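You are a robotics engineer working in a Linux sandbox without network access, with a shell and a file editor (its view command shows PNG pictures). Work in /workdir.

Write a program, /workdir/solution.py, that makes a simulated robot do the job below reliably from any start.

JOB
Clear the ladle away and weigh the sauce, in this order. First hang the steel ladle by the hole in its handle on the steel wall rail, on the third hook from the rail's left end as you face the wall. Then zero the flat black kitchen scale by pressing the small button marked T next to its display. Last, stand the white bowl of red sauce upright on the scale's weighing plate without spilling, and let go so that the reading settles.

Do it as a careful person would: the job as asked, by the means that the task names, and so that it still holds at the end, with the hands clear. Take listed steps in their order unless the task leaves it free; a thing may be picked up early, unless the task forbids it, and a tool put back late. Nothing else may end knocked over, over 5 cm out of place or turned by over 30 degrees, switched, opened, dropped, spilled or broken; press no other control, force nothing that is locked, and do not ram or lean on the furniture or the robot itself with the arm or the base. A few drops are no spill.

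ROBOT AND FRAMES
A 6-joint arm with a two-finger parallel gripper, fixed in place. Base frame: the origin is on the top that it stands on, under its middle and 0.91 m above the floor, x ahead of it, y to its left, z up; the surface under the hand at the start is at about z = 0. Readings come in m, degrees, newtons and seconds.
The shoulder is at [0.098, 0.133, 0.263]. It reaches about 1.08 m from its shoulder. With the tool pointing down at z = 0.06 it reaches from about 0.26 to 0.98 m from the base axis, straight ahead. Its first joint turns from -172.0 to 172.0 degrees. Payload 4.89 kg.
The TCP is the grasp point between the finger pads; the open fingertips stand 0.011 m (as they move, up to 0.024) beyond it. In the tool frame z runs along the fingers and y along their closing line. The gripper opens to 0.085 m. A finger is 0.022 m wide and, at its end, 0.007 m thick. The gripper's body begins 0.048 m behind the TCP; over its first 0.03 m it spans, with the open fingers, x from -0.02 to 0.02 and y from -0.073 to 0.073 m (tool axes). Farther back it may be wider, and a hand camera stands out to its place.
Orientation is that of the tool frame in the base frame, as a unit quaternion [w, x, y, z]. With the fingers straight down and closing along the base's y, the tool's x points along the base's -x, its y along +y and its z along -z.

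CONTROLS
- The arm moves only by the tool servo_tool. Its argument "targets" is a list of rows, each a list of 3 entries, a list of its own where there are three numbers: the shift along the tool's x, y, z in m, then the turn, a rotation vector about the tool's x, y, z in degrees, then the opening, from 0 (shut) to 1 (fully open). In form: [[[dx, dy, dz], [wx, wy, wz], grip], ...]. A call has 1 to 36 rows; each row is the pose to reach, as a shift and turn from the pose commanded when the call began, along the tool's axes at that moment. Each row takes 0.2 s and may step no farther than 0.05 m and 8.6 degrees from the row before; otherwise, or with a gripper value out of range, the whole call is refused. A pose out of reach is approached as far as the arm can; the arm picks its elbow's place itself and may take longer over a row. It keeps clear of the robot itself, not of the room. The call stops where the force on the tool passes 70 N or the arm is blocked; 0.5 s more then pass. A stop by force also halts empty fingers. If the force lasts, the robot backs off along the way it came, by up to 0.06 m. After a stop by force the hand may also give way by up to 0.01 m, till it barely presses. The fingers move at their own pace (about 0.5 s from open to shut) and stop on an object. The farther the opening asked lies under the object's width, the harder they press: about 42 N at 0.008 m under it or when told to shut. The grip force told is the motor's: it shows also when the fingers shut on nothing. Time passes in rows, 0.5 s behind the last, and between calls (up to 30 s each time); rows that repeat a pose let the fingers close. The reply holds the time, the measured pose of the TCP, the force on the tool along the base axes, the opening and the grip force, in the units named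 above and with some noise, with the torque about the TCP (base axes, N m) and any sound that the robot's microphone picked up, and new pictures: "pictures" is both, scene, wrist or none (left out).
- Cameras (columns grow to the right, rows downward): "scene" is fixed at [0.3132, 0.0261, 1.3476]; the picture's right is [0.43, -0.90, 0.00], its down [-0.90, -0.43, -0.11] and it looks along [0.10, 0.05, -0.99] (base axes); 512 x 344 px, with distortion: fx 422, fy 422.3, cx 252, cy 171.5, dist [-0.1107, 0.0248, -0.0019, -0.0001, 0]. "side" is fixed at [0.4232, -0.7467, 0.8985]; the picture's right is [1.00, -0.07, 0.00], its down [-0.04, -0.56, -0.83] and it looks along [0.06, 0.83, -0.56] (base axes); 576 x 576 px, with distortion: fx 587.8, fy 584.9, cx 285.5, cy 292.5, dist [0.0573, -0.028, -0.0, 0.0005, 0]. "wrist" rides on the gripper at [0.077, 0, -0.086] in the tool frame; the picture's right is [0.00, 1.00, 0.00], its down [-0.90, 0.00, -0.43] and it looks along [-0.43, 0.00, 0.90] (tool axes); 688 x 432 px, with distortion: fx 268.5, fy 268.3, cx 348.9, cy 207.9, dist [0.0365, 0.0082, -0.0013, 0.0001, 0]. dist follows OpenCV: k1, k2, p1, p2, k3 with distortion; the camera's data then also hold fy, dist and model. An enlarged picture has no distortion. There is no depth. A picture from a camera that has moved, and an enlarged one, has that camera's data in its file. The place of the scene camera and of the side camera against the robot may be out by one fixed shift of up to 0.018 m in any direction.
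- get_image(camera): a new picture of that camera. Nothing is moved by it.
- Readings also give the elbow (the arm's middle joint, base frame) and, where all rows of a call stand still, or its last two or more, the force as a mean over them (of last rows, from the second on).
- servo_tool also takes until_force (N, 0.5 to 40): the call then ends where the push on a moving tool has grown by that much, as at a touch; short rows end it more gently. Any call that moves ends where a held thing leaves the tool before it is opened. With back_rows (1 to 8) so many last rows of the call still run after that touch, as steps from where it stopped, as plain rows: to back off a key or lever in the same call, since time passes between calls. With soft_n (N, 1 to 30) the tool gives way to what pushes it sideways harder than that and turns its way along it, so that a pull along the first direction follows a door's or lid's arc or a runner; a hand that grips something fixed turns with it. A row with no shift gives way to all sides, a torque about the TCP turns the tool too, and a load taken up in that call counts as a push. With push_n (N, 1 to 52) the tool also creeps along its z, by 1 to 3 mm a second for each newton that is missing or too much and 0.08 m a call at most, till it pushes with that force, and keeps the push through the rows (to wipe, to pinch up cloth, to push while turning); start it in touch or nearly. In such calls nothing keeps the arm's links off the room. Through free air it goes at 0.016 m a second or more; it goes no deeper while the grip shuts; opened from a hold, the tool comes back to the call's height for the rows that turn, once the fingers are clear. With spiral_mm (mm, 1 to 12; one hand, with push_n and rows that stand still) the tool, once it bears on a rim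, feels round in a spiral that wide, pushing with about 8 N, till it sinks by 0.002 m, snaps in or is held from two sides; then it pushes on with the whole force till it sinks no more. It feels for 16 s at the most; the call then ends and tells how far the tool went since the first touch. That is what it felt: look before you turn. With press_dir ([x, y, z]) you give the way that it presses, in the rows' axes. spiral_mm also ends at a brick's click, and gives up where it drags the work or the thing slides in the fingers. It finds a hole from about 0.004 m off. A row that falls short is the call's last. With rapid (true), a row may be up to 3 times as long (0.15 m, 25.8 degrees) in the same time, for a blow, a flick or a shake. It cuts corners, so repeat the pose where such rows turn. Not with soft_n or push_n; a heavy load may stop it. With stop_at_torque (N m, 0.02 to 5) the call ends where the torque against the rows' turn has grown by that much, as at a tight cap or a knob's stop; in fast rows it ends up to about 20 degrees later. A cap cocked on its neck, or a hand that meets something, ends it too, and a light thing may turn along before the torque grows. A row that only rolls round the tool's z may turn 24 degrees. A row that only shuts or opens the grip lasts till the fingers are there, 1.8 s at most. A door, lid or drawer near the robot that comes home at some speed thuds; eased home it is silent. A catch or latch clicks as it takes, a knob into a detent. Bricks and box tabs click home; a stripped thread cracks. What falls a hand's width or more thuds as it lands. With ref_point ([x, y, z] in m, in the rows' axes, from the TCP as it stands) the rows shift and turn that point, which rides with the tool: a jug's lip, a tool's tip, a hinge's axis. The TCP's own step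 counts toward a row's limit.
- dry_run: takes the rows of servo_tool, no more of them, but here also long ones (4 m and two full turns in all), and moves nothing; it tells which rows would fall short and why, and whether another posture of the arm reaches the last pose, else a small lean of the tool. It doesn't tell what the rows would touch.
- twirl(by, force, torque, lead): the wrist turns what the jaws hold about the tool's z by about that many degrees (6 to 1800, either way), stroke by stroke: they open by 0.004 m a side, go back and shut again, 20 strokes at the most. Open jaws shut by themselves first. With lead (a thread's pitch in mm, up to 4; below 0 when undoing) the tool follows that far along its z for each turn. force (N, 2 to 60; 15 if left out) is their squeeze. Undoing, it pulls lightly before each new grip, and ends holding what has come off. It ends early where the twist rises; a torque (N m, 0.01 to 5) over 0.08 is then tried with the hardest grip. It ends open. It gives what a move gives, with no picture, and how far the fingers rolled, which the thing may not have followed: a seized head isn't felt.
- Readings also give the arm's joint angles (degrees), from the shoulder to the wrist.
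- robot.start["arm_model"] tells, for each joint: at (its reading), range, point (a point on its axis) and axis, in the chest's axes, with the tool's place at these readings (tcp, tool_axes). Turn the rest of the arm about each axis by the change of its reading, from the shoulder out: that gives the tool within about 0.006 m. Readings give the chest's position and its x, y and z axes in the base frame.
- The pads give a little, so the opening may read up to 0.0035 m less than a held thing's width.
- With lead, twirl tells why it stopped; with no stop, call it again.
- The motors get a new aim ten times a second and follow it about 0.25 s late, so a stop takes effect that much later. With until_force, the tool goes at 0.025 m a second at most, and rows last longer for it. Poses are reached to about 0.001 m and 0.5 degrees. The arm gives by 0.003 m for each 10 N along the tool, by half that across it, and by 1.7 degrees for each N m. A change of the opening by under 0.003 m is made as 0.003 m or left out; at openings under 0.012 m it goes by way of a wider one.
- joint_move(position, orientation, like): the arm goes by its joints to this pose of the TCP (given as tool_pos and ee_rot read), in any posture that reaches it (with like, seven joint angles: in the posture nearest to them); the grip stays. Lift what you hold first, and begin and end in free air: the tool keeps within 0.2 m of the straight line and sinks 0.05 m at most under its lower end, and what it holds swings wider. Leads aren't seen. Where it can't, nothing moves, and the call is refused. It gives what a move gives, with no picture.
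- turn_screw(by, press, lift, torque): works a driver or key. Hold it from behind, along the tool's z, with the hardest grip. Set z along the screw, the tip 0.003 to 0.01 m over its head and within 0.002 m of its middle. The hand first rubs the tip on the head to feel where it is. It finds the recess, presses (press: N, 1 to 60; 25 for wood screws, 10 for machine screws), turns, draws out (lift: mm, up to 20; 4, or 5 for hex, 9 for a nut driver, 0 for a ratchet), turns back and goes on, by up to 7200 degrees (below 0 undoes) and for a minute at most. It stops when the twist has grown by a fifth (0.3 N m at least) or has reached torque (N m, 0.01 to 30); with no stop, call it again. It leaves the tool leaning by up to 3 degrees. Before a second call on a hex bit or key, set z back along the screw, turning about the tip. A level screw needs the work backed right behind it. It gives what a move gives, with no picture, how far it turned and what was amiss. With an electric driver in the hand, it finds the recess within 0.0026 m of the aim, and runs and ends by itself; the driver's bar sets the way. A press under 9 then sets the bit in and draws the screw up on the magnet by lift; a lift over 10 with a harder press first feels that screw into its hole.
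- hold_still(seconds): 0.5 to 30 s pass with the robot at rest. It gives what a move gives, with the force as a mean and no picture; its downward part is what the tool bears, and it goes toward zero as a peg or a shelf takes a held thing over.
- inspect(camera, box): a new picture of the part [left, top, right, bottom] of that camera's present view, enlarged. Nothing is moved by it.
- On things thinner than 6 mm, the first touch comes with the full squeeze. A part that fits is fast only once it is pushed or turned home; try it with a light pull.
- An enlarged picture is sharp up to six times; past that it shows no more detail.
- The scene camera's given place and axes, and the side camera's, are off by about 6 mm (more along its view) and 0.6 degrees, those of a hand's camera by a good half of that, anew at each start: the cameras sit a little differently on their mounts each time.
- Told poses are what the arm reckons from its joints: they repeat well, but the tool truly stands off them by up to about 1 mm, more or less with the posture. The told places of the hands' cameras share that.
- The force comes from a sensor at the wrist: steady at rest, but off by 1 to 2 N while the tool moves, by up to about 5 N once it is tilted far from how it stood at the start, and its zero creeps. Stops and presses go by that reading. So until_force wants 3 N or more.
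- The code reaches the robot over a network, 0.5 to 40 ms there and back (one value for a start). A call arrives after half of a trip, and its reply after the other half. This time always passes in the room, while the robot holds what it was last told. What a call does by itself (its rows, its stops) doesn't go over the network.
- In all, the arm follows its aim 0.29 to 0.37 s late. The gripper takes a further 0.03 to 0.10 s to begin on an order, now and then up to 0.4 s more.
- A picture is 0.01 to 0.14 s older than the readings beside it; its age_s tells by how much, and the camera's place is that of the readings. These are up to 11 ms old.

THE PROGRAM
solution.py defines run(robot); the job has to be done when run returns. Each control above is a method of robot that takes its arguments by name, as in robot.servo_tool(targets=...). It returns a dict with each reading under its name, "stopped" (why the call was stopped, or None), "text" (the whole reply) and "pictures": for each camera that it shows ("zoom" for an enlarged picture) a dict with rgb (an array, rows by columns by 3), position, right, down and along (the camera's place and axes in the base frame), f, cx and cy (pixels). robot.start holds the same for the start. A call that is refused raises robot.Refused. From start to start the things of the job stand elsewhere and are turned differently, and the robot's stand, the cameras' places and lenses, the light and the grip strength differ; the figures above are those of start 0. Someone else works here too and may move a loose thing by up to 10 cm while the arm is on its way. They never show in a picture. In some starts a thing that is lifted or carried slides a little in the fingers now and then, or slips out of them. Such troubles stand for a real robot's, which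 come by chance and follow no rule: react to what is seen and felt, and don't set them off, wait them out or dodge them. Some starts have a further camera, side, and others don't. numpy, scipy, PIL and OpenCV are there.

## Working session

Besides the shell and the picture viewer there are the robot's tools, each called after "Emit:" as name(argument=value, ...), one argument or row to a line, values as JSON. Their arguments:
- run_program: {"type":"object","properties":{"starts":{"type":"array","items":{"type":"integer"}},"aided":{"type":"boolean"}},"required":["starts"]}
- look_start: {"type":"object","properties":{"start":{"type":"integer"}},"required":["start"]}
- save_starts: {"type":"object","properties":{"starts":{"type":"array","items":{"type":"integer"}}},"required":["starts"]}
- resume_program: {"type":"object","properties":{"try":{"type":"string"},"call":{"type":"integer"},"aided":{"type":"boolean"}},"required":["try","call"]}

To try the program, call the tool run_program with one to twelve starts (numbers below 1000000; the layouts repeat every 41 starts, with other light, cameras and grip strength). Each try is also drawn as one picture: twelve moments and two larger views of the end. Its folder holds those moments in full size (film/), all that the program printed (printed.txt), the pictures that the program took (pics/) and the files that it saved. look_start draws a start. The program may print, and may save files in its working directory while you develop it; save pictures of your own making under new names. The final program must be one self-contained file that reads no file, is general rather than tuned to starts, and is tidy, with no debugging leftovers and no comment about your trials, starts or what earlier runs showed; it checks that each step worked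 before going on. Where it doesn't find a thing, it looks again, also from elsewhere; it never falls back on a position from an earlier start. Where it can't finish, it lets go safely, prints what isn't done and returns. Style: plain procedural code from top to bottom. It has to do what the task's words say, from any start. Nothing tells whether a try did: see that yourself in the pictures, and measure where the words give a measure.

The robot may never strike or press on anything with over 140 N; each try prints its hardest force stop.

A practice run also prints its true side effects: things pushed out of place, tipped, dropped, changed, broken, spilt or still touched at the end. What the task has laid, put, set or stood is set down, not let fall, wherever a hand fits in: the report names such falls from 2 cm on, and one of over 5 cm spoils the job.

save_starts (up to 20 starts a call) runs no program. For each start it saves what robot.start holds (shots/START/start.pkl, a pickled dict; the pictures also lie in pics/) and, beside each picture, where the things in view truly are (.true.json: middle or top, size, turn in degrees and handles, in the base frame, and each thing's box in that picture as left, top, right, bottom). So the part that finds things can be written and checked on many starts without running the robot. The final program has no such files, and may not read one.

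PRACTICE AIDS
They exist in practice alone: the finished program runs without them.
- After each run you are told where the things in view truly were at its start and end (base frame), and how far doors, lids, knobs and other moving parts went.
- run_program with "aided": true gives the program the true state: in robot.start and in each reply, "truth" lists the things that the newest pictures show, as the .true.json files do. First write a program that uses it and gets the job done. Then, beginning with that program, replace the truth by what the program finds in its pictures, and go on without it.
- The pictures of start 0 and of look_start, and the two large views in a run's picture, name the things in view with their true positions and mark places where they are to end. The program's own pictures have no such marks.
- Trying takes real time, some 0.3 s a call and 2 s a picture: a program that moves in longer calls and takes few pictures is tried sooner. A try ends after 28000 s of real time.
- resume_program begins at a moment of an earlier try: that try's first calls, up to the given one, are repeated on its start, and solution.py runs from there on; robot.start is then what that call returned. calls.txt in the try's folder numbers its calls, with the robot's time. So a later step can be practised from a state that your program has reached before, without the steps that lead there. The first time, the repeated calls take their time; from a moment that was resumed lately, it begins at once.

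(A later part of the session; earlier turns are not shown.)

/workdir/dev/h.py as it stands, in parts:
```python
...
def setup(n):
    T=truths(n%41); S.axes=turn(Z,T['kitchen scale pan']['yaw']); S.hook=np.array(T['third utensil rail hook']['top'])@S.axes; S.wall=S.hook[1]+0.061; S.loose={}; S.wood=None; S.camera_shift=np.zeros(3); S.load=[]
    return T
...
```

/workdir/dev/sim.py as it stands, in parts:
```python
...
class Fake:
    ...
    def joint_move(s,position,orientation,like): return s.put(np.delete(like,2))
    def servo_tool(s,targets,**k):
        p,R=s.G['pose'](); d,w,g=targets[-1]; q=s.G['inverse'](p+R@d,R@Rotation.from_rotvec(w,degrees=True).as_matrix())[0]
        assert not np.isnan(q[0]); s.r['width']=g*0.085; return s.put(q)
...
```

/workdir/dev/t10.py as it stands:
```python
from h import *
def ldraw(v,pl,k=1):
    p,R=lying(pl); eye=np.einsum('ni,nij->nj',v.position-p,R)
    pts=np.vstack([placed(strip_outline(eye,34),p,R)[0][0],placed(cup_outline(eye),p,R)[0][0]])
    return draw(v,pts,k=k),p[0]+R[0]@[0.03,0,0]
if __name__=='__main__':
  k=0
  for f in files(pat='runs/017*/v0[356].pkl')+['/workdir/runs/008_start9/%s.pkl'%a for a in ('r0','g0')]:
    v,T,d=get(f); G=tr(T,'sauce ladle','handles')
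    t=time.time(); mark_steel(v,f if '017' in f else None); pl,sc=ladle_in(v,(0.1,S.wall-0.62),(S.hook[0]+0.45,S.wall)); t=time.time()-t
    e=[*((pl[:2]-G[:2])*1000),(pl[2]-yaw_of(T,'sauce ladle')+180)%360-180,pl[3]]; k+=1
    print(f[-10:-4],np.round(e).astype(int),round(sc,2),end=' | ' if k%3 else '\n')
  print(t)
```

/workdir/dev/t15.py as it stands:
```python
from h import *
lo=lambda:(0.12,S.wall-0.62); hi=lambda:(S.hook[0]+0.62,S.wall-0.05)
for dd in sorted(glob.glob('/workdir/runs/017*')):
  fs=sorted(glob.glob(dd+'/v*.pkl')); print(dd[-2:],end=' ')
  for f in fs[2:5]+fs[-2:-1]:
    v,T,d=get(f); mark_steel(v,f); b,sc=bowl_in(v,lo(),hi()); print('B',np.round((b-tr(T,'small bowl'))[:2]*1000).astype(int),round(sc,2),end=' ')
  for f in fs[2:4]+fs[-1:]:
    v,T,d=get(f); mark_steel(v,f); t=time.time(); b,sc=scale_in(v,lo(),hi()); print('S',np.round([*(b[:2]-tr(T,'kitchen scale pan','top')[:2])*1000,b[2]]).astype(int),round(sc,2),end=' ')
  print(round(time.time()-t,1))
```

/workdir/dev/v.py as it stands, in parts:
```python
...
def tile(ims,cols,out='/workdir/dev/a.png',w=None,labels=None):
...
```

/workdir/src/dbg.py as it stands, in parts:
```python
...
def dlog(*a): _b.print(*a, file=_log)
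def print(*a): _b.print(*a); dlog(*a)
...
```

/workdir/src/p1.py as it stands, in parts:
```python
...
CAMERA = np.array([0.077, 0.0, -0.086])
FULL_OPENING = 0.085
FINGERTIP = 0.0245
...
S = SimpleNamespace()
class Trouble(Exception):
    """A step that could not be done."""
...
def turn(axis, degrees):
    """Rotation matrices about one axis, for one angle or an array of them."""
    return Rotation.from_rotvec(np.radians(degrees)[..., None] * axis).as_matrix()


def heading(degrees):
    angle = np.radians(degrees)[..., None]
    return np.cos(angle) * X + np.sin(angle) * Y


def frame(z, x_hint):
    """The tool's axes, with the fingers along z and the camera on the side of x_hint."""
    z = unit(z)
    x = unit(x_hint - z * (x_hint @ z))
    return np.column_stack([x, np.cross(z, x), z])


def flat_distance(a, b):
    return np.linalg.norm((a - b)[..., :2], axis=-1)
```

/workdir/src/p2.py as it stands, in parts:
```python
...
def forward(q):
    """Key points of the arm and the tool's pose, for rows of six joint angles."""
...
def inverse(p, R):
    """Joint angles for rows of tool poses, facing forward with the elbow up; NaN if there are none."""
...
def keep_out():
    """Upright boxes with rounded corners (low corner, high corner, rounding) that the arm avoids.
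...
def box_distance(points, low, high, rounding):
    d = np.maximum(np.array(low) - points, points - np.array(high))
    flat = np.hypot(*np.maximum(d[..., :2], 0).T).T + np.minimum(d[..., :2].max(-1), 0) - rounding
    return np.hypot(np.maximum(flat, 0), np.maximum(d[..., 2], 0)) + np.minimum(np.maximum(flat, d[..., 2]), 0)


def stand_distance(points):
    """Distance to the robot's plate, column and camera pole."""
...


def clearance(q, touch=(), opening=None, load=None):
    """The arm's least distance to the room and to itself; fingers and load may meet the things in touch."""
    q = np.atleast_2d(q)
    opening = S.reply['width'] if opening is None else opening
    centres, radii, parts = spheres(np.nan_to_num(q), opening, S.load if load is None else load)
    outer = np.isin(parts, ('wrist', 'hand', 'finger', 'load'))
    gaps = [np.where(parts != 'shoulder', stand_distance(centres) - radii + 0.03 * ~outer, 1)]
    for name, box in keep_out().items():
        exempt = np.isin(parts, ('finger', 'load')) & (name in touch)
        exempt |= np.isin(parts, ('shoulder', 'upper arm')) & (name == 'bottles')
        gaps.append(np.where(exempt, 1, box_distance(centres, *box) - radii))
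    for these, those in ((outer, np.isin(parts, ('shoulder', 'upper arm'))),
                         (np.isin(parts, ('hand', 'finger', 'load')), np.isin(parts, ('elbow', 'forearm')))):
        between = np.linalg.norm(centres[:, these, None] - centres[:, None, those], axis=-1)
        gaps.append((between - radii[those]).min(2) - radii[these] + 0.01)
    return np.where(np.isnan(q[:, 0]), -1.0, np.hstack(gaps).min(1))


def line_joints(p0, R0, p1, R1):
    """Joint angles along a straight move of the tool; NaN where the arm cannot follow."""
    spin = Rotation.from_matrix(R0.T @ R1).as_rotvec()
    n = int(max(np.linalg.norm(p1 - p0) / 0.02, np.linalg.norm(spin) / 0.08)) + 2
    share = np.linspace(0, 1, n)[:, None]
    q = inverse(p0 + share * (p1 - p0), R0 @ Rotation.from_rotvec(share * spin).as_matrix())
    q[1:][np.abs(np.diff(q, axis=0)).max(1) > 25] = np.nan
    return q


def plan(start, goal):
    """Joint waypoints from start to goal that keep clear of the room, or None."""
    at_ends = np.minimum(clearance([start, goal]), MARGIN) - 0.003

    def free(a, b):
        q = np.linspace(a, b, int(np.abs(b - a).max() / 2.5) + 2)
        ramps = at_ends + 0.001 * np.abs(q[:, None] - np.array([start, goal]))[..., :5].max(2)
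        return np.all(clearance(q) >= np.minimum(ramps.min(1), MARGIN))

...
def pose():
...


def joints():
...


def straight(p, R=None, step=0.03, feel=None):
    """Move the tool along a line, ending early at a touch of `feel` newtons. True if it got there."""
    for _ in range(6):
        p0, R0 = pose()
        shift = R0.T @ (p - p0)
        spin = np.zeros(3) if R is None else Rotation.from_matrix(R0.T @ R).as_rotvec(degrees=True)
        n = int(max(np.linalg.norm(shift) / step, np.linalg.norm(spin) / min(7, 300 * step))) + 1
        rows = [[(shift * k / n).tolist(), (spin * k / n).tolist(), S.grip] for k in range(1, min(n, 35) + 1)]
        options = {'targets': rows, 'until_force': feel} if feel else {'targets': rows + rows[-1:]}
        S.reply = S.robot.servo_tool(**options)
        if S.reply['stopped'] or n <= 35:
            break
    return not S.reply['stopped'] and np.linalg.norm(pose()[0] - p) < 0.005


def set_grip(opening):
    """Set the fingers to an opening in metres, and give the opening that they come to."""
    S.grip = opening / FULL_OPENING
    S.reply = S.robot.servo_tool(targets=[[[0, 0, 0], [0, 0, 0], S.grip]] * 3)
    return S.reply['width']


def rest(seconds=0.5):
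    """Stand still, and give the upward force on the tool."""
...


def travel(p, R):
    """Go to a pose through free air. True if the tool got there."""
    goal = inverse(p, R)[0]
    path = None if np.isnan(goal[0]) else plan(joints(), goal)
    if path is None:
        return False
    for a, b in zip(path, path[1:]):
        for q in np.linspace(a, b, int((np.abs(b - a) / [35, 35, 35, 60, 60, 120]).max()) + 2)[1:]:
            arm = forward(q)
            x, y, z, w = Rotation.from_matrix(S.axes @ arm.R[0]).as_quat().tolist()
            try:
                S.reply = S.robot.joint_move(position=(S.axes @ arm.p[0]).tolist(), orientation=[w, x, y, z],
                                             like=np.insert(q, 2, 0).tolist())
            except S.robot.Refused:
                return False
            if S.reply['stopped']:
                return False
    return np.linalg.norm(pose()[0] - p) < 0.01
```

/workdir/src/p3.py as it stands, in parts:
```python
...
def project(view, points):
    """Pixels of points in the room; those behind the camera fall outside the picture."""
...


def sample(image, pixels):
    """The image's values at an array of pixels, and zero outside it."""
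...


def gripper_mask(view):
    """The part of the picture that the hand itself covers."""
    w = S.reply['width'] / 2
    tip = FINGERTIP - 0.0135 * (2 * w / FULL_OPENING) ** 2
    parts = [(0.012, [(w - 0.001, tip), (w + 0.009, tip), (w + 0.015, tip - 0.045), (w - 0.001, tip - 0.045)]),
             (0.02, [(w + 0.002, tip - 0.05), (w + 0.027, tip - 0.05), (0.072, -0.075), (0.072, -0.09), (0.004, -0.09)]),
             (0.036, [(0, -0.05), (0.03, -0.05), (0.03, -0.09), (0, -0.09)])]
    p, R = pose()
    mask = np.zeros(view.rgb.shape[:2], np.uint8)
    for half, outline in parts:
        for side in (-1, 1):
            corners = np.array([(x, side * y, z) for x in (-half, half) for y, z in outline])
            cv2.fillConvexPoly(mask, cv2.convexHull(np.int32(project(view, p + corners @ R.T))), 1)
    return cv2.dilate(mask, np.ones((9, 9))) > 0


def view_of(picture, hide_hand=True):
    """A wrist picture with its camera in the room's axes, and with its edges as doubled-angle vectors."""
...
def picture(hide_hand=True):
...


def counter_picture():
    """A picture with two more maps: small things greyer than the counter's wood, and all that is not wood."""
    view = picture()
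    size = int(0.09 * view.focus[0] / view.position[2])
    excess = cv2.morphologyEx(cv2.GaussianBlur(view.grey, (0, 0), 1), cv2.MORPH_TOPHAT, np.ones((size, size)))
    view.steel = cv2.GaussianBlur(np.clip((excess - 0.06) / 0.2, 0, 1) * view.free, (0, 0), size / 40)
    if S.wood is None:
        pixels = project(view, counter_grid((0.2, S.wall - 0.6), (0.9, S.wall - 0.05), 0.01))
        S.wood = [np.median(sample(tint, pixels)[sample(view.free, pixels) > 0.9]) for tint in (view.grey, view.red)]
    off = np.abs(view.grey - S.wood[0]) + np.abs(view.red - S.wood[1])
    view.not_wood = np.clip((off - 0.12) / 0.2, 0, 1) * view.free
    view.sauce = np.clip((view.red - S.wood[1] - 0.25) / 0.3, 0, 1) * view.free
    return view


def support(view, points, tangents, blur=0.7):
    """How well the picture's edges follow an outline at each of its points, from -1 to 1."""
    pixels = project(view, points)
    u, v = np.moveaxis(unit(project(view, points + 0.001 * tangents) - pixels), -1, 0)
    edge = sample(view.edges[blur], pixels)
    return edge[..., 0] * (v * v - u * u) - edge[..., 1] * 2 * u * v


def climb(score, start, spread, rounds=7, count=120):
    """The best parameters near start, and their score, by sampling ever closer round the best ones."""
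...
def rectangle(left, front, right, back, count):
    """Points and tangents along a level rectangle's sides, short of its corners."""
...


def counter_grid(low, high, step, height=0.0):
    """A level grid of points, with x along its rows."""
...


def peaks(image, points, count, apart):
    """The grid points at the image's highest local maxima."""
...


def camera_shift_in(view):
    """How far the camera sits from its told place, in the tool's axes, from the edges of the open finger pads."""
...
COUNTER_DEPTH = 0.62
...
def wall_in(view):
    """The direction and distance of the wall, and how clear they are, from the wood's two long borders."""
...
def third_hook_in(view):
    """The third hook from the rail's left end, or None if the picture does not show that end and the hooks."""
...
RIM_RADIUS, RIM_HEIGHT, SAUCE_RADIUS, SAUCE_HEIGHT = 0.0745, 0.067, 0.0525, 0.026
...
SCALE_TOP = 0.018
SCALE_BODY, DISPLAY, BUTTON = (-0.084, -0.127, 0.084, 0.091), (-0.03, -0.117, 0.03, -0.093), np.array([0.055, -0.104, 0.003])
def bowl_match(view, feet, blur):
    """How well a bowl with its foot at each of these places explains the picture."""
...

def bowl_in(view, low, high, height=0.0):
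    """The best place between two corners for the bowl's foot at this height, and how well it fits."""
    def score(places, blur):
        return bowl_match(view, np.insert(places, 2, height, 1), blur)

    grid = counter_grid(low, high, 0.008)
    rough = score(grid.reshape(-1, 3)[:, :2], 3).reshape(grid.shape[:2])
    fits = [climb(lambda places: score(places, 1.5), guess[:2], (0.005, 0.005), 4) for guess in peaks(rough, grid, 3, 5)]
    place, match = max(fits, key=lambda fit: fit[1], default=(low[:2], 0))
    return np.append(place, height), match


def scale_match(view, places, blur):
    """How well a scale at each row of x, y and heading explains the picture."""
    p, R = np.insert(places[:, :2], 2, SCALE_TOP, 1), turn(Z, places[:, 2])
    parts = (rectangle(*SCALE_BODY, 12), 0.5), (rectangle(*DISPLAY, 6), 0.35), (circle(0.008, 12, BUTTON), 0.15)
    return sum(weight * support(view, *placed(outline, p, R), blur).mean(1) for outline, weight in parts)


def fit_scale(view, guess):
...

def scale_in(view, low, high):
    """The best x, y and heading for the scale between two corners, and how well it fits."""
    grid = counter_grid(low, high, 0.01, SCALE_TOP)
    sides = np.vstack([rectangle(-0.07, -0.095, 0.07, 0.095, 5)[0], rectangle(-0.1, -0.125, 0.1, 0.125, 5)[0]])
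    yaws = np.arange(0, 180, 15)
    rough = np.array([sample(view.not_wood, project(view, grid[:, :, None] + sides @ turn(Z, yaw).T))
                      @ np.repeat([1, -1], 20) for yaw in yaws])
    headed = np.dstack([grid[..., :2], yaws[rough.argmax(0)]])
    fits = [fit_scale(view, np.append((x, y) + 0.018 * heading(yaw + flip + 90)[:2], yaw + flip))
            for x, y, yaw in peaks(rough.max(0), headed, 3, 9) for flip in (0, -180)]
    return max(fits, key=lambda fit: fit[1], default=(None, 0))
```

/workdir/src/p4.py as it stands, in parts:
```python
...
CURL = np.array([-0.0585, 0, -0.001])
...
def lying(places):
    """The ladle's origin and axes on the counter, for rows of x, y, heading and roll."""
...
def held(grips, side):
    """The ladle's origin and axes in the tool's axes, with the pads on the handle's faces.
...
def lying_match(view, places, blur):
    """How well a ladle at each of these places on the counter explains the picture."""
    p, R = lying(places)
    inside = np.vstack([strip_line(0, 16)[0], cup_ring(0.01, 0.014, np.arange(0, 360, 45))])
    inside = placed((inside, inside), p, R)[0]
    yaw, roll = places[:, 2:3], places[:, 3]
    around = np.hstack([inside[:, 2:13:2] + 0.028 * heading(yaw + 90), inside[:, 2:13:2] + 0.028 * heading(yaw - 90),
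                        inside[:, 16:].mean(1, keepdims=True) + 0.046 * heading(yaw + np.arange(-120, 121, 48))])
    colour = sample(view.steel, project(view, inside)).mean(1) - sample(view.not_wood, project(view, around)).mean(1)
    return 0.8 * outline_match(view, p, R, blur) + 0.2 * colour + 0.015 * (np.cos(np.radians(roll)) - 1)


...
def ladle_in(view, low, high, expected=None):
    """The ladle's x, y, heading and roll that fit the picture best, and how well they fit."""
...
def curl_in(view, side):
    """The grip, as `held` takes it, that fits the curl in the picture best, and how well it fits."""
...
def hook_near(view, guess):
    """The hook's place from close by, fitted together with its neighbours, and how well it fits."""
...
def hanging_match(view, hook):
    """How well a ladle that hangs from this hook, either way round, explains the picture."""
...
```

View /workdir/dev/a.png

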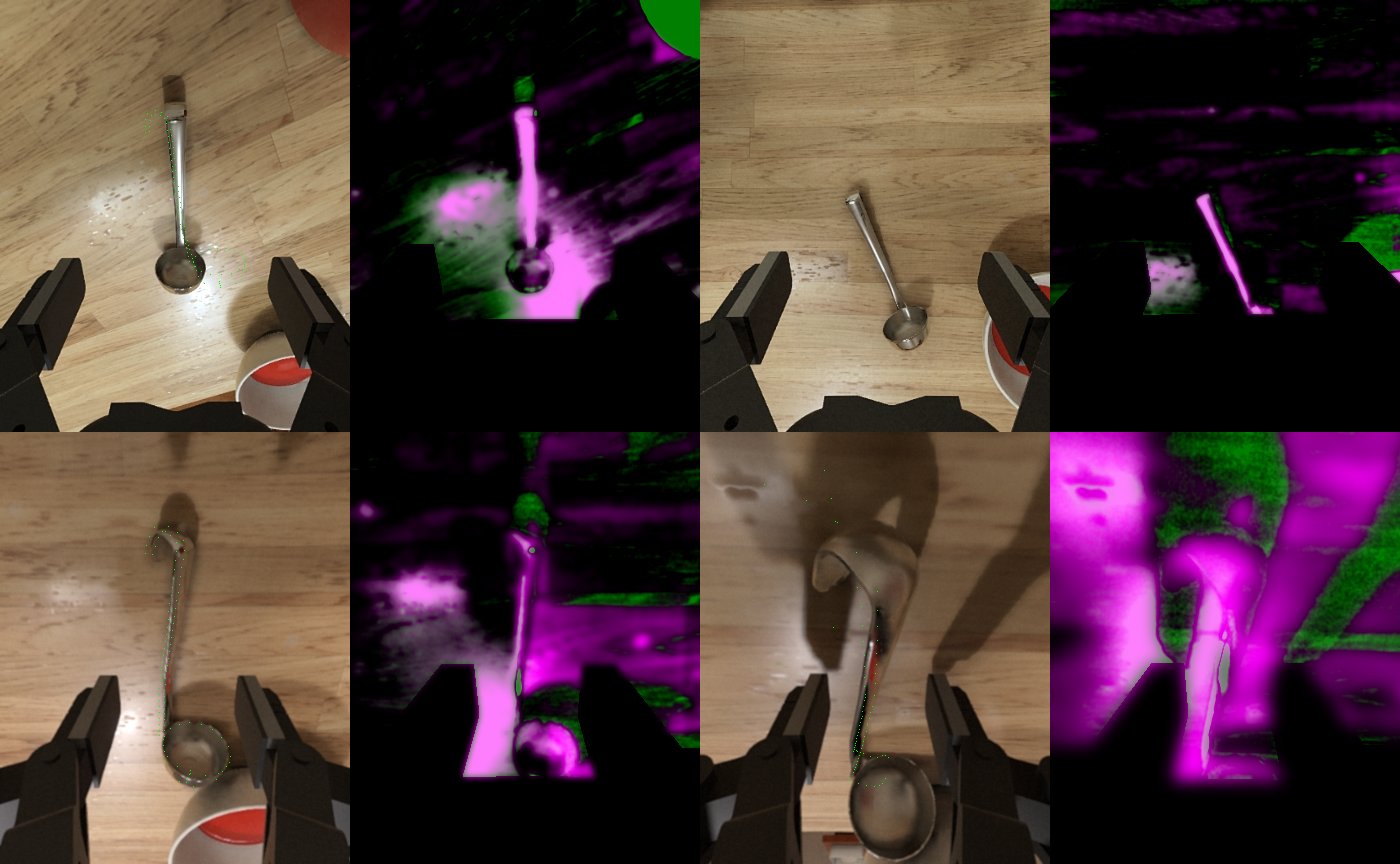

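```bash
cd /workdir && python - <<'E'
s=open('src/p3.py').read()
s=s.replace("(0.036, [(0, -0.05), (0.03, -0.05), (0.03, -0.09), (0, -0.09)])","(0.03, [(0, -0.056), (0.03, -0.056), (0.03, -0.09), (0, -0.09)])")
i=s.index("def counter_picture"); j=s.index("def support(")
s=s[:i]+'''def counter_picture():
    """A picture with maps, from 0 to 1, of the ways in which its pixels differ from the counter's wood."""
    view = picture()
    pixels = project(view, counter_grid((0.2, S.wall - 0.6), (0.9, S.wall - 0.05), 0.01))
    pixels = pixels[sample(view.free, pixels) > 0.9][None]
    if S.wood is None:
        S.wood = [np.median(sample(tint, pixels)) for tint in (view.grey, view.red)]
    off = np.abs(view.grey - S.wood[0]) + np.abs(view.red - S.wood[1])
    view.not_wood = np.clip((off - 0.12) / 0.2, 0, 1) * view.free
    view.dull = view.not_wood * np.clip((np.percentile(sample(view.light, pixels), 70) - view.light) / 0.15 + 0.5, 0, 1)
    view.sauce = np.clip((view.red - S.wood[1] - 0.25) / 0.3, 0, 1) * view.free
    size = int(0.09 * view.focus[0] / view.position[2])
    greyer = cv2.morphologyEx(cv2.GaussianBlur(view.grey, (0, 0), 1), cv2.MORPH_TOPHAT, np.ones((size, size)))
    view.steel = cv2.GaussianBlur(np.clip((greyer - 0.06) / 0.2, 0, 1) * view.free, (0, 0), size / 40)
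    return view


'''+s[j:]
i=s.index("def bowl_in"); j=s.index("def scale_match")
s=s[:i]+'''def fit_bowl(view, guess, height):
    """The place of the bowl's foot at this height, and how well it fits."""
    def score(blur):
        return lambda places: bowl_match(view, np.insert(places, 2, height, 1), blur)

    place, _ = climb(score(3), guess[:2], (0.008, 0.008), 3)
    place, match = climb(score(1.5), place, (0.002, 0.002), 3)
    return np.append(place, height), match


def bowl_in(view, low, high):
    """The best place between two corners for the bowl's foot, on the counter or the scale, and how well it fits."""
    grid = counter_grid(low, high, 0.008)
    rough = bowl_match(view, grid.reshape(-1, 3), 3).reshape(grid.shape[:2])
    foot, match = max([fit_bowl(view, guess, 0) for guess in peaks(rough, grid, 3, 5)],
                      key=lambda fit: fit[1], default=(np.zeros(3), 0))
    if S.scale is not None and flat_distance(foot[:2], S.scale[:2]) < 0.1:
        return fit_bowl(view, foot, SCALE_TOP)
    return foot, match


'''+s[j:]
s=s.replace("rough = np.array([sample(view.not_wood,","rough = np.array([sample(view.dull,")
open('src/p3.py','w').write(s)

s=open('src/p4.py').read()
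s=s.replace("sample(view.not_wood, project(view, around))","sample(view.dull, project(view, around))")
open('src/p4.py','w').write(s)
s=open('dev/h.py').read()
s=s.replace("S.wood=None;","S.wood=None; S.scale=None;")
open('dev/h.py','w').write(s)

s=open('src/p2.py').read()
s=s.replace("""        exempt = np.isin(parts, ('finger', 'load')) & (name in touch)
""","""        exempt = np.isin(parts, ('finger', 'load', 'hand' if name in ('ladle', 'bowl') else '')) & (name in touch)
        exempt |= (parts != 'load') & (name == 'over the bowl')
""")
i=s.index("def line_joints"); j=s.index("def plan(")
s=s[:i]+'''def room_at(p, R, touch=(), opening=None, load=None):
    return clearance(inverse(p, R), touch, opening, load)


def line(p0, R0, p1, R1, step):
    """The tool's poses along a straight move, after the first one."""
    spin = Rotation.from_matrix(R0.T @ R1).as_rotvec()
    n = int(max(np.linalg.norm(p1 - p0) / step, np.linalg.norm(spin) / min(0.12, 5 * step))) + 1
    share = np.arange(1, n + 1)[:, None] / n
    return p0 + share * (p1 - p0), R0 @ Rotation.from_rotvec(share * spin).as_matrix()


def room_along(p0, R0, p1, R1, touch=(), opening=None, load=None):
    """The least clearance on a straight move; negative where the arm cannot follow it."""
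    q = inverse(*line(p0, R0, p1, R1, 0.015))
    return -1.0 if np.any(np.abs(np.diff(q, axis=0)) > 25) else clearance(q, touch, opening, load).min()


'''+s[j:]
i=s.index("def straight("); j=s.index("def set_grip")
s=s[:i]+'''def follow(points, turns, feel=None):
    """Lead the tool through these poses, ending early at a touch of `feel` newtons. True if it got there."""
    for k in range(0, len(points), 35):
        p, R = pose()
        shifts = (points[k:k + 35] - p) @ R
        spins = Rotation.from_matrix(R.T @ turns[k:k + 35]).as_rotvec(degrees=True)
        rows = [[shift.tolist(), spin.tolist(), S.grip] for shift, spin in zip(shifts, spins)]
        options = {'targets': rows, 'until_force': feel} if feel else {'targets': rows + rows[-1:]}
        S.reply = S.robot.servo_tool(**options)
        if S.reply['stopped'] or np.linalg.norm(pose()[0] - points[k:k + 35][-1]) > 0.006:
            return False
    return True


def straight(p, R=None, step=0.03, feel=None):
    p0, R0 = pose()
    return follow(*line(p0, R0, p, R0 if R is None else R, step), feel)


def back_off(distance):
    p, R = pose()
    return straight(p - distance * R[:, 2], step=0.015)


'''+s[j:]
i=s.index("def travel(")
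s=s[:i]+'''def glide(goal):
    """Follow a line of joint angles with the tool, which is gentler than a move by the joints."""
    arm = forward(np.linspace(joints(), goal, 400))
    turned = Rotation.from_matrix(arm.R[:-1].transpose(0, 2, 1) @ arm.R[1:]).magnitude()
    way = np.cumsum(np.maximum(np.linalg.norm(np.diff(arm.p, axis=0), axis=1) / 0.03, turned / 0.1))
    rows = np.minimum(np.searchsorted(way, np.linspace(0, way[-1], int(way[-1]) + 2)[1:]) + 1, 399)
    return follow(arm.p[rows], arm.R[rows])


def swing(goal):
    """Move by the joints to these angles, or glide there if that is refused."""
    arm = forward(goal)
    x, y, z, w = Rotation.from_matrix(S.axes @ arm.R[0]).as_quat().tolist()
    try:
        S.reply = S.robot.joint_move(position=(S.axes @ arm.p[0]).tolist(), orientation=[w, x, y, z],
                                     like=np.insert(goal, 2, 0).tolist())
    except S.robot.Refused:
        return glide(goal)
    return not S.reply['stopped']


def travel(p, R):
    """Go to a pose through free air. True if the tool got there."""
    goal = inverse(p, R)[0]
    path = None if np.isnan(goal[0]) else plan(joints(), goal)
    if path is None:
        return False
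    for a, b in zip(path, path[1:]):
        legs = [b] if S.load else np.linspace(a, b, int((np.abs(b - a) / [35, 35, 35, 60, 60, 120]).max()) + 2)[1:]
        if not all(glide(q) if S.load else swing(q) for q in legs):
            return False
    return np.linalg.norm(pose()[0] - p) < 0.01
'''
open('src/p2.py','w').write(s)
E
cat > src/p5.py <<'E'


# ---------------------------------------------------------------- looking around

# Camera places over the counter and the spots that they face, from the foot of the third hook.
OVERVIEWS = [((0.1, -0.55, 0.5), (0.1, -0.27)), ((0.04, -0.27, 0.36), (0.02, -0.17)), ((0.3, -0.5, 0.42), (0.33, -0.33)),
             ((0.22, -0.3, 0.42), (0.2, -0.12)), ((0.02, -0.45, 0.4), (-0.05, -0.4)), ((0.0, -0.33, 0.45), (-0.15, -0.15))]


def find_wall():
    """Turn the room's axes to the wall."""
    view = view_of(S.robot.start['pictures']['wrist'])
    for spin in (-90, -90, 90, 90, 0):
        direction, S.wall, clearness = wall_in(view)
        if clearness > 15.5:
            S.axes = turn(Z, direction - 90)
            return
        p, R = pose()
        straight(p, R @ turn(Z, spin * np.sign(joints()[5] or 1) / 2))
        view = picture()
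    raise Trouble('the wall behind the counter was not found')


def find_hook():
    """Face the rail, learn how the camera sits on the hand, and count the hooks."""
    p, R = pose()
    clear = np.array([min(p[0], 0.36), min(p[1], S.wall - 0.42), p[2]])
    if np.abs(inverse(p, R)[0] - joints()).max() < 3 and room_along(p, R, clear, R) > -0.5:
        straight(clear)
    set_grip(FULL_OPENING)
    for x, back in ((0.34, 0.27), (0.28, 0.27), (0.42, 0.3), (0.34, 0.33), (0.22, 0.3)):
        if not travel(np.array([x, S.wall - back, 0.485]), frame(Y + 0.08 * Z, Z)):
            continue
        if not S.camera_shift.any():
            shift, match = camera_shift_in(picture(hide_hand=False))
            S.camera_shift = shift * (match > 0.4)
        S.hook = third_hook_in(picture())
        if S.hook is not None:
            S.wall = S.hook[1] + 0.061
            return
    raise Trouble('the third hook was not found')


def counter_corners():
    return (0.08, S.wall - COUNTER_DEPTH), (S.hook[0] + 0.65, S.wall)


def note_bowl(view):
    """Keep the bowl's place if the picture shows it."""
    foot, match = bowl_in(view, *counter_corners())
    if match > 0.4:
        S.bowl = foot
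        S.loose['bowl'] = foot, foot + RIM_HEIGHT * Z, RIM_RADIUS
        S.loose['over the bowl'] = foot, foot + Z, RIM_RADIUS
    return match > 0.4


def note_scale(place, match):
    """Keep the scale's place if it fits well."""
    if match > 0.42:
        S.scale = place
        body = rectangle(*SCALE_BODY, 2)[0] @ turn(Z, place[2]).T + np.append(place[:2], SCALE_TOP)
        S.loose['scale'] = body.min(0) - Z, body.max(0), 0.005
    return match > 0.42


def overview(number):
    """A picture of the counter from one of the places above it, or from the next one that can be reached."""
    set_grip(FULL_OPENING)
    for k in range(number, number + len(OVERVIEWS)):
        camera, spot = [S.hook * (1, 1, 0) + np.append(point, 0)[:3] for point in OVERVIEWS[k % len(OVERVIEWS)]]
        R = frame(spot - camera, Y) @ turn(Y, 13.0)
        if room_at(camera - R @ CAMERA, R)[0] > 0.01 and travel(camera - R @ CAMERA, R):
            view = counter_picture()
            note_scale(*scale_in(view, *counter_corners()))
            note_bowl(view)
            return view
    raise Trouble('the arm cannot get over the counter')


def survey():
    """Find the scale and the bowl, and give a first place for the ladle if it shows."""
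    best = None, 0.4
    for number in range(2 * len(OVERVIEWS)):
        best = max(best, ladle_in(overview(number), *counter_corners()), key=lambda fit: fit[1])
        if S.scale is not None and S.bowl is not None:
            return best[0]
    raise Trouble('the scale or the bowl was not found')


def look_at(spot, side, distance=0.16):
    """A close picture of a spot, with the camera towards the heading `side` of the hand if there is room."""
    set_grip(FULL_OPENING)
    choices = [(spin, tilt, towards) for spin in range(-180, 180, 30) for tilt, towards in
               [(0, 0)] + [(tilt, towards) for tilt in (15, 30) for towards in range(0, 360, 60)]]
    turns = np.array([turn(heading(towards), tilt) @ frame(-Z, heading(side + spin)) for spin, tilt, towards in choices])
    points = spot - turns @ (-0.02, 0, distance) + S.random.normal(0, 0.008, 3)
    room = room_at(points, turns)
    merit = np.minimum(room, 0.025) - np.abs(choices) @ (0.00005, 0.0002, 0)
    for k in np.argsort(-merit)[:6]:
        if room[k] > 0.005 and travel(points[k], turns[k]):
            return counter_picture()
    raise Trouble('the camera cannot get near enough')


# ---------------------------------------------------------------- handling the ladle

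LADLE_OPENING = 0.04
# The ladle as spheres in its own axes.
LADLE_BALLS = [((-0.05, 0, -0.002), 0.015), ((-0.02, 0, 0.004), 0.01), ((0.02, 0, -0.004), 0.01),
               ((0.05, 0, -0.01), 0.01), ((0.08, 0, -0.013), 0.01), ((0.118, 0, 0.013), 0.031)]
# Places for the curl, from the hook: before its tip, over its bend, and just past resting on it.
BEFORE_HOOK, OVER_HOOK, ON_HOOK = np.array([(0, -0.045, 0.027), (0, 0, 0.027), (0, 0, -0.003)])


def find_ladle(expected):
    """The ladle's place on the counter, once a close look has confirmed it."""
    for number in range(2 * len(OVERVIEWS)):
        for _ in range(0 if expected is None else 3):
            p, R = lying(expected)
            view = look_at(p[0] + 0.035 * R[0, :, 0], expected[2] + 180)
            note_bowl(view)
            place, match = ladle_in(view, p[0] - 0.25, p[0] + 0.25, expected)
            dlog('ladle', place, match)
            if match < 0.35:
                break
            if flat_distance(place, expected) < 0.03 and abs((place[2] - expected[2] + 180) % 360 - 180) < 20:
                return place
            expected = place
        place, match = ladle_in(overview(number), *counter_corners())
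        dlog('ladle far', place, match)
        expected = place if match > 0.35 else None
    raise Trouble('the ladle was not found')


def on_its_side(roll):
    return 38 < abs(roll) < 135


def lowest_fingertip(R, opening):
    """How far the fingers reach below the tool's point, for rows of its axes."""
    return np.abs(R[..., 2, :]) @ (0.011, opening / 2 + 0.007, FINGERTIP - 0.0135 * (opening / FULL_OPENING) ** 2)


def handle_grips(places, flip, tilt):
    """Tool poses that take the handle of a ladle at rows of places.

    The hand leans towards the curl by `tilt`, and the camera is on the curl's side unless `flip` is set.
    """
    p, _ = lying(places)
    R = turn(Z, np.atleast_2d(places)[:, 2]) @ turn(Y, -tilt) @ frame(-Z, X if flip else -X)
    height = np.maximum(lowest_fingertip(R, 0.003), lowest_fingertip(R, LADLE_OPENING)) + 0.0025
    return p + R[..., 2] * ((height - p[:, 2]) / R[:, 2, 2])[:, None], R


def grip_room(p, R):
    """The clearance for taking or leaving the ladle with the tool at rows of poses."""
    return np.min([room_at(p - back * R[..., 2], R, ('counter',), LADLE_OPENING, []) for back in (0, 0.03, 0.07)], 0)


def best_grip(place, flips, tilts):
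    """The clearance and the tool's pose for the best of these grips; earlier ones are preferred."""
    grips = [handle_grips(place, flip, tilt) for flip in flips for tilt in tilts]
    p, R = [np.concatenate(part) for part in zip(*grips)]
    room = grip_room(p, R)
    k = np.argmax(np.minimum(room, 0.016) - 0.0003 * np.arange(len(p)))
    return room[k], p[k], R[k]


def note_hold(p, R):
    """Keep the ladle's origin and axes in the tool's axes."""
    S.hold = p, R
    S.load = [(p + R @ centre, radius) for centre, radius in LADLE_BALLS]


def holding():
    """Whether there is still something between the fingers."""
    rest()
    if S.reply['width'] < 0.0015:
        S.load = []
    return bool(S.load)


def release(opening, back):
    set_grip(opening)
    S.load = []
    back_off(back)


def take_ladle(place, p, R):
    """Grip the handle with the tool at this pose. True if the fingers have it as expected."""
    set_grip(LADLE_OPENING)
    if not travel(p - 0.06 * R[:, 2], R):
        return False
    straight(p, R, 0.01, feel=4)
    if np.linalg.norm(pose()[0] - p) < 0.004:
        width = set_grip(0)
        faces = 0.0015 < width < 0.008
        if faces or 0.011 < width < 0.021:
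            roll = np.copysign(90, place[3]) if faces else 180 * round(place[3] / 180)
            origin, axes = lying(np.append(place[:3], roll))
            note_hold((origin[0] - p) @ R, R.T @ axes[0])
            return True
    release(LADLE_OPENING, 0.07)
    return False


def free_spots(near):
    """Rows of x, y and heading for the ladle, the nearest first, that are in the open and easy to grip."""
    grid = np.mgrid[-0.1:0.26:0.04, -0.42:-0.1:0.04, 0:360:30].reshape(3, -1).T + (S.hook[0], S.hook[1], 0)
    spots = np.vstack([near[:3], grid])
    p, R = lying(np.insert(spots, 3, 0, 1))
    balls = p[:, None] + np.array([centre for centre, _ in LADLE_BALLS]) @ R.transpose(0, 2, 1)
    gaps = [box_distance(balls * (1, 1, 0), *box) for name, box in keep_out().items() if name != 'counter']
    gaps += [stand_distance(balls), balls[..., 1] - (S.wall - COUNTER_DEPTH) - 0.02]
    spots = spots[np.min(gaps, (0, 2)) > 0.065]
    spots = spots[grip_room(*handle_grips(np.insert(spots, 3, 55, 1), False, 20)) > 0.012]
    return spots[np.argsort(flat_distance(spots, near) + 0.001 * np.abs((spots[:, 2] - near[2] + 180) % 360 - 180))]


def lay_ladle_down(near, rolls):
    """Lay the held ladle on a free spot with one of these rolls. Gives the place where it should come to lie."""
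    places = np.array([np.append(spot, roll) for spot in free_spots(near)[:60] for roll in rolls]).reshape(-1, 4)
    origins, axes = lying(places)
    turns = axes @ S.hold[1].T
    points = origins - turns @ S.hold[0] - 0.002 * Z
    points[:, 2] = np.maximum(points[:, 2], lowest_fingertip(turns, LADLE_OPENING) + 0.001)
    for k in np.nonzero(grip_room(points, turns) > 0.005)[0][:5]:
        p, R = pose()
        if flat_distance(p, points[k]) < 0.03 and p[2] < 0.06 and np.trace(R.T @ turns[k]) > 2.2:
            arrived = straight(points[k] + 0.005 * Z, turns[k], 0.01)
        else:
            arrived = straight(p + max(0.1 - p[2], 0) * Z, step=0.015) and travel(points[k] + 0.06 * Z, turns[k])
        if not holding():
            return None
        if arrived:
            straight(points[k], turns[k], 0.01, feel=3)
            release(LADLE_OPENING, 0.07)
            return np.append(places[k, :3], np.copysign(70, (places[k, 3] + 180) % 360 - 180))
    raise Trouble('there is no room to lay the ladle down')


def see_curl(view, side):
    """The grip as the picture shows it, or None."""
    grip, match = curl_in(view, side)
    dlog('curl', grip, match, pose()[0] + pose()[1] @ grip[:3] - S.hook)
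    if match < 0.36:
        return None
    p, R = held(grip, side)
    note_hold(p[0], R[0])
    return grip


def hanging_pose(side, offset):
    """The tool's pose that holds the ladle upright with its curl at this offset from the hook, or None."""
    leans = np.array([0, -4, 4, -8, -12, 8, -16])
    turns = turn(X, leans) @ np.column_stack([-Z, -side * Y, -side * X]) @ S.hold[1].T
    points = S.hook - turns @ (S.hold[0] + S.hold[1] @ CURL)
    room = np.min([room_at(points + at, turns, ('rail',), LADLE_OPENING) for at in (BEFORE_HOOK, OVER_HOOK, ON_HOOK)], 0)
    k = np.argmax(np.minimum(room, 0.008) - 0.0002 * np.abs(leans))
    dlog('hang room', room)
    return (points[k] + offset, turns[k]) if room[k] > 0 else None


def curl_from_hook():
    p, R = pose()
    return p + R @ (S.hold[0] + S.hold[1] @ CURL) - S.hook


def bring_to_hook(side):
    """Carry the curl over the hook's tip and lower it onto the bend. True once it rests there."""
    goal = hanging_pose(side, BEFORE_HOOK - 0.03 * Y)
    if goal is None or not travel(*goal):
        return False
    aim = BEFORE_HOOK
    for _ in range(12):
        goal = hanging_pose(side, aim)
        if goal is None:
            break
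        if aim is ON_HOOK:
            straight(pose()[0] + ON_HOOK - curl_from_hook(), step=0.005, feel=3)
        else:
            straight(*goal, step=0.01, feel=3)
        if not holding():
            return False
        view = picture()
        hook, match = hook_near(view, S.hook)
        dlog('hook', hook - S.hook, match)
        if aim is BEFORE_HOOK and match > 0.15 and np.linalg.norm(hook - S.hook) < 0.008:
            S.hook = hook
        seen = see_curl(view, side) is not None
        off = curl_from_hook()
        over_bend = np.abs(off[:2]).max() < 0.0045 and off[2] > -0.006
        if aim is ON_HOOK and over_bend and (off[2] < 0.008 or not seen):
            return True
        if not seen:
            aim = BEFORE_HOOK
        elif aim is BEFORE_HOOK:
            aim = OVER_HOOK if np.linalg.norm(off - BEFORE_HOOK) < 0.008 else BEFORE_HOOK
        else:
            aim = ON_HOOK if over_bend else OVER_HOOK if aim is ON_HOOK or off[1] > -0.008 else BEFORE_HOOK
    straight(pose()[0] + max(OVER_HOOK[2] - curl_from_hook()[2], 0) * Z, step=0.005, feel=4)
    straight(pose()[0] - 0.08 * Y, step=0.01, feel=4)
    return False


def ladle_hangs():
    """Look at the hook from a little way off."""
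    set_grip(FULL_OPENING)
    for offset in ((0, -0.2, -0.08), (-0.04, -0.17, -0.1), (0.04, -0.22, -0.1)):
        if travel(S.hook + offset, frame(Y, Z)):
            rest(1.5)
            swing, match = hanging_match(picture(), S.hook)
            dlog('hangs', swing, match)
            if match > 0.33:
                return True
    return False


def hang_ladle(expected):
    """Turn the ladle onto its side, since only a grip on the handle's faces can hang it, and hang it."""
    for _ in range(14):
        place = find_ladle(expected)
        expected = place
        room, p, R = best_grip(place, (False,), (20, 12, 28, 5))
        ready = on_its_side(place[3]) and room > 0.004
        if not ready:
            room, p, R = best_grip(place, (False, True), (0, 15, -15, 30, -30))
        dlog('grip room', ready, room)
        if room < -0.004:
            raise Trouble('there is no room to grip the ladle')
        if not take_ladle(place, p, R):
            continue
        side = 1 if place[3] > 0 else -1
        if S.reply['width'] > 0.008:
            expected = lay_ladle_down(place, (30, -30) if abs(place[3]) < 90 else (140, -140))
            continue
        if ready and straight(pose()[0] + 0.05 * Z, step=0.01) and see_curl(picture(), side) is not None:
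            if straight(pose()[0] + 0.05 * Z, step=0.015) and bring_to_hook(side):
                release(0.034, 0.07)
                S.loose['ladle'] = S.hook - (0.05, 0.035, 0.21), S.hook + (0.05, 0.035, 0), 0
                if ladle_hangs():
                    return
                del S.loose['ladle']
        expected = lay_ladle_down(place, (80 * side,)) if holding() else None
    raise Trouble('the ladle could not be hung')


# ---------------------------------------------------------------- the scale and the bowl

BOWL_OPENING = 0.034
CARRY_HEIGHT = 0.04


def find_scale():
    """Confirm the scale's place from close by."""
    for number in range(len(OVERVIEWS)):
        view = look_at(np.append(S.scale[:2], SCALE_TOP) - 0.04 * heading(S.scale[2] + 90), S.scale[2] + 90, 0.19)
        note_bowl(view)
        if note_scale(*fit_scale(view, S.scale)):
            return
        overview(number)
    raise Trouble('the scale was not found')


def zero_scale():
    """Press the T button with the shut fingers until it clicks."""
    for _ in range(4):
        find_scale()
        p = np.append(S.scale[:2], SCALE_TOP) + turn(Z, S.scale[2]) @ BUTTON + FINGERTIP * Z
        turns = np.array([frame(-Z, heading(S.scale[2] + spin)) for spin in (90, 0, 180, 270)])
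        room = room_at(np.tile(p, (4, 1)), turns, ('scale', 'counter'), 0.0)
        R = turns[np.argmax(np.minimum(room, 0.012))]
        set_grip(0)
        if not travel(p + 0.05 * Z, R):
            continue
        straight(p + 0.015 * Z, R, 0.015, feel=4)
        straight(p - 0.008 * Z, R, 0.003, feel=8)
        clicked = 'click' in S.reply['text'] and abs(pose()[0][2] - p[2]) < 0.006
        dlog('press', pose()[0] - p, clicked)
        back_off(0.06)
        if clicked:
            return
    raise Trouble('the T button did not click')


def find_bowl():
    """Confirm the bowl's place from close by."""
    for number in range(2 * len(OVERVIEWS)):
        before = S.bowl
        view = look_at(S.bowl + RIM_HEIGHT * Z, 90)
        if not note_bowl(view):
            overview(number)
        elif flat_distance(S.bowl, before) < 0.04:
            return view
    raise Trouble('the bowl was not found')


def bowl_route():
    """A grip on the bowl's rim, and the turn that lets the arm carry it straight to the weighing plate."""
    plate, lift = np.append(S.scale[:2], SCALE_TOP), CARRY_HEIGHT * Z
    touch = ('counter', 'scale', 'bowl', 'over the bowl')
    routes = []
    for degrees in np.arange(0, 360, 15) + S.random.uniform(0, 15):
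        out = heading(degrees)
        for side in (1, -1):
            R = frame(-Z - 0.306 * out, side * np.cross(Z, out))
            reach = (RIM_RADIUS - 0.003) * out + (RIM_HEIGHT - 0.002) * Z
            spins = turn(Z, np.array([0, 30, -30, 60, -60]))
            points = np.vstack([S.bowl + reach, plate + spins @ reach])
            turns = np.concatenate([R[None], spins @ R])
            room = np.minimum(*[room_at(points - back * turns[..., 2], turns, touch, BOWL_OPENING) for back in (0, 0.08)])
            effort = np.abs(np.nan_to_num(inverse(points[0], R)[0]) - joints()).max()
            routes += [(min(room[0], room[k], 0.03) - 0.00002 * effort - 0.001 * k, points[0], R, points[k], turns[k])
                       for k in range(1, 6)]
    for merit, p, R, goal, turned in sorted(routes, key=lambda route: -route[0])[:40]:
        load = [((S.bowl + 0.04 * Z - p) @ R, RIM_RADIUS)]
        if merit > -0.005 and room_along(p + lift, R, goal + lift, turned, touch, 0.012, load) > 0.003:
            return p, R, turned, load
    raise Trouble('there is no room to carry the bowl to the scale')


def held_bowl(foot):
    """The place of the held bowl's foot in the tool's axes, as a new picture shows it, or else as it was."""
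    p, R = pose()
    view = counter_picture()
    place, _ = climb(lambda feet: bowl_match(view, feet, 3), p + R @ foot, [0.005] * 3, 4)
    place, match = climb(lambda feet: bowl_match(view, feet, 1.5), place, [0.002] * 3, 4)
    dlog('held bowl', (place - p) @ R - foot, match)
    return (place - p) @ R if match > 0.25 else foot


def set_bowl_down():
    """Lower the bowl until it stands, and let go."""
    p, _ = pose()
    straight(p * (1, 1, 0) + (RIM_HEIGHT - 0.008) * Z, step=0.004, feel=4)
    set_grip(S.reply['width'] + 0.003)
    release(BOWL_OPENING, 0.09)


def carry_bowl():
    """Take the bowl by its rim and stand it on the weighing plate."""
    p, R, turned, load = bowl_route()
    set_grip(BOWL_OPENING)
    if not travel(p - 0.08 * R[:, 2], R):
        return
    if not straight(p, R, 0.01, feel=3) or not 0.004 < set_grip(0) < 0.02:
        release(BOWL_OPENING, 0.09)
        return
    S.load, foot = load, (S.bowl - p) @ R
    straight(p + (CARRY_HEIGHT - S.bowl[2] / 2) * Z, R, 0.005)
    for _ in range(5):
        if not holding():
            release(BOWL_OPENING, 0.06)
            return
        foot = held_bowl(foot)
        goal = np.append(S.scale[:2], CARRY_HEIGHT) - turned @ foot
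        if flat_distance(goal, pose()[0]) < 0.006:
            break
        straight(goal, turned, 0.01, feel=5)
    p, R = pose()
    S.bowl = (p + R @ foot) * (1, 1, 0)
    set_bowl_down()
    S.loose['bowl'] = S.bowl, S.bowl + (SCALE_TOP + RIM_HEIGHT) * Z, RIM_RADIUS


def weigh_bowl():
    for _ in range(8):
        view = find_bowl()
        note_scale(*fit_scale(view, S.scale))
        dlog('bowl', S.bowl, S.scale)
        if flat_distance(S.bowl, S.scale) < 0.02:
            return
        carry_bowl()
    raise Trouble('the bowl could not be stood on the scale')


# ---------------------------------------------------------------- the job

def let_go_safely():
    """Set down whatever is held, and lift the hand clear."""
    if S.load and holding():
        p, R = pose()
        straight(np.append(p[:2], lowest_fingertip(R, LADLE_OPENING) + 0.002), step=0.01, feel=4)
        release(LADLE_OPENING, 0.06)
    p, R = pose()
    if p[2] < 0.15:
        straight(p + 0.08 * Z, feel=5)


def run(robot):
    S.robot, S.reply, S.random = robot, robot.start, np.random.default_rng(0)
    S.axes, S.camera_shift, S.grip = np.eye(3), np.zeros(3), 1.0
    S.hook = S.bowl = S.scale = S.wood = None
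    S.load, S.loose = [], {}
    undone = ['hanging the ladle', 'zeroing the scale', 'weighing the bowl']
    try:
        find_wall()
        find_hook()
        hang_ladle(survey())
        undone.pop(0)
        zero_scale()
        undone.pop(0)
        weigh_bowl()
        print('Done: the ladle hangs on the third hook, the scale was zeroed, and the bowl stands on it.')
    except (Trouble, robot.Refused) as trouble:
        print(f'Not done: {", ".join(undone)} ({trouble}).')
        let_go_safely()
E
cat > mk.sh <<'E'
cd /workdir; cat src/p1.py src/p2.py src/p3.py src/p4.py src/p5.py src/dbg.py > solution.py; python -m py_compile solution.py
E
sh mk.sh; cd dev; python t10.py | grep -E "42/|54/|r0"; python t15.py | cut -c1-150 | head -4
```

```text
42/v03 [ -1   7   2 153] 0.54 | 42/v05 [-2  2 -1  5] 0.56 | 42/v06 [ -8 -17   4 -22] 0.43
54/v03 [  -2    2   -2 -177] 0.52 | 54/v05 [ 1 -1 -1  4] 0.61 | 54/v06 [ 2 -2 -1 -2] 0.58
rt9/r0 [ 39 -78  36  68] 0.36 | rt9/g0 [  31 -278 -141   83] 0.51 | 0.6727962493896484
41 B [1 1] 0.76 B [2 2] 0.51 B [0 1] 0.57 B [-1  1] 0.57 S [-1 -1 -1] 0.75 S [ 1  0 -1] 0.76 S [-344  236  178] 0.15 0.4
42 B [-3  0] 0.66 B [0 1] 0.61 B [148 377] 0.19 B [-1  0] 0.78 S [-2  3  1] 0.76 S [-1  3  0] 0.71 S [0 0 0] 0.63 0.3
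44 B [1 5] 0.76 B [4 6] 0.74 B [-1  4] 0.27 B [323 344] 0.15 S [ 2  2 -1] 0.56 S [ 3  5 -1] 0.78 S [ 37 -41 -91] 0.24 0.3
45 B [-1  1] 0.83 B [0 0] 0.79 B [290 345] 0.19 B [-1 -1] 0.82 S [-3  0  0] 0.48 S [ 0  0 -1] 0.79 S [ 1  0 -1] 0.63 0.3
```

Emit:
run_program(
  starts=[46],
  aided=true,
)

```text
start 46: the program crashed; ended at 26 s after 17 calls; force stops 0; side effects: ladle is still touched; picture: runs/019_start46/film.png
truly, at the start (base frame, m): sauce ladle middle [0.45, 0.108, 0.03], turned 75.0 degrees; third utensil rail hook top [0.35, 0.339, 0.515], turned 0.0 degrees; kitchen scale tare button middle [0.874, -0.136, 0.019], slid to -0.0 (shut 0.0, open 0.002); small bowl middle [0.456, -0.11, 0.034], turned 166.0 degrees; kitchen scale pan top [0.819, -0.032, 0.018], turned 0.0 degrees; left wall cupboard door middle [0.6, 0.077, 0.969], turned to 0.0 degrees (shut 0.0, open 108.0)
truly, at the end (base frame, m): sauce ladle middle [0.45, 0.108, 0.03], turned 75.0 degrees; third utensil rail hook top [0.35, 0.339, 0.515], turned 0.0 degrees; kitchen scale tare button middle [0.874, -0.136, 0.019], slid to -0.0 (shut 0.0, open 0.002); small bowl middle [0.456, -0.11, 0.034], turned 166.0 degrees; kitchen scale pan top [0.819, -0.032, 0.018], turned 0.0 degrees; top kitchen unit drawer middle [0.249, 0.025, -0.132], slid to 0.0 (shut 0.0, open 0.475); blender speed dial middle [0.75, 0.165, 0.085], turned to 0.0 degrees (shut 0.0, open 120.0); second kitchen unit drawer middle [0.249, 0.025, -0.275], slid to 0.0 (shut 0.0, open 0.475); blender middle [0.75, 0.258, 0.075], turned 0.0 degrees; blender drive middle [0.75, 0.258, 0.147], turned to -0.0 degrees (shut 0.0, open 180.0); kitchen scale middle [0.819, -0.05, 0.009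], turned 0.0 degrees; spray bottle middle [0.1, 0.288, 0.135], turned 0.0 degrees; blender jug middle [0.775, 0.258, 0.253], turned 0.0 degrees
truly, parts that move: kitchen scale tare button slides from 0 (shut) to 2 (open) mm: -0 at the start, -0 to -0 on the way, -0 at the end; left wall cupboard door turns from 0 (shut) to 108 (open) degrees: 0 at the start, 0 to 0 on the way, 0 at the end; spray bottle trigger turns from 0 (shut) to 20 (open) degrees: -0 at the start, -0 to -0 on the way, -0 at the end; blender speed dial turns from 0 (shut) to 120 (open) degrees: 0 at the start, 0 to 0 on the way, 0 at the end; blender drive turns from 0 (shut) to 180 (open) degrees: -0 at the start, -0 to -0 on the way, -0 at the end; top kitchen unit drawer slides from 0 (shut) to 475 (open) mm: 0 at the start, 0 to 0 on the way, 0 at the end; second kitchen unit drawer slides from 0 (shut) to 475 (open) mm: 0 at the start, 0 to 0 on the way, 0 at the end
Traceback (most recent call last):
  File "solution.py", line 1320, in run
    _run(_Spy(robot))
    ~~~~^^^^^^^^^^^^^
  File "solution.py", line 1280, in run
    hang_ladle(survey())
    ~~~~~~~~~~^^^^^^^^^^
  File "solution.py", line 1116, in hang_ladle
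    expected = lay_ladle_down(place, (30, -30) if abs(place[3]) < 90 else (140, -140))
  File "solution.py", line 1003, in lay_ladle_down
    places = np.array([np.append(spot, roll) for spot in free_spots(near)[:60] for roll in rolls]).reshape(-1, 4)
                                                         ~~~~~~~~~~^^^^^^
  File "solution.py", line 998, in free_spots
    return spots[np.argsort(flat_distance(spots, near) + 0.001 * np.abs((spots[:, 2] - near[2] + 180) % 360 - 180))]
                            ~~~~~~~~~~~~~^^^^^^^^^^^^^
  File "solution.py", line 57, in flat_distance
    return np.linalg.norm((a - b)[..., :2], axis=-1)
                           ~~^~~
ValueError: operands could not be broadcast together with shapes (219,3) (4,)
```

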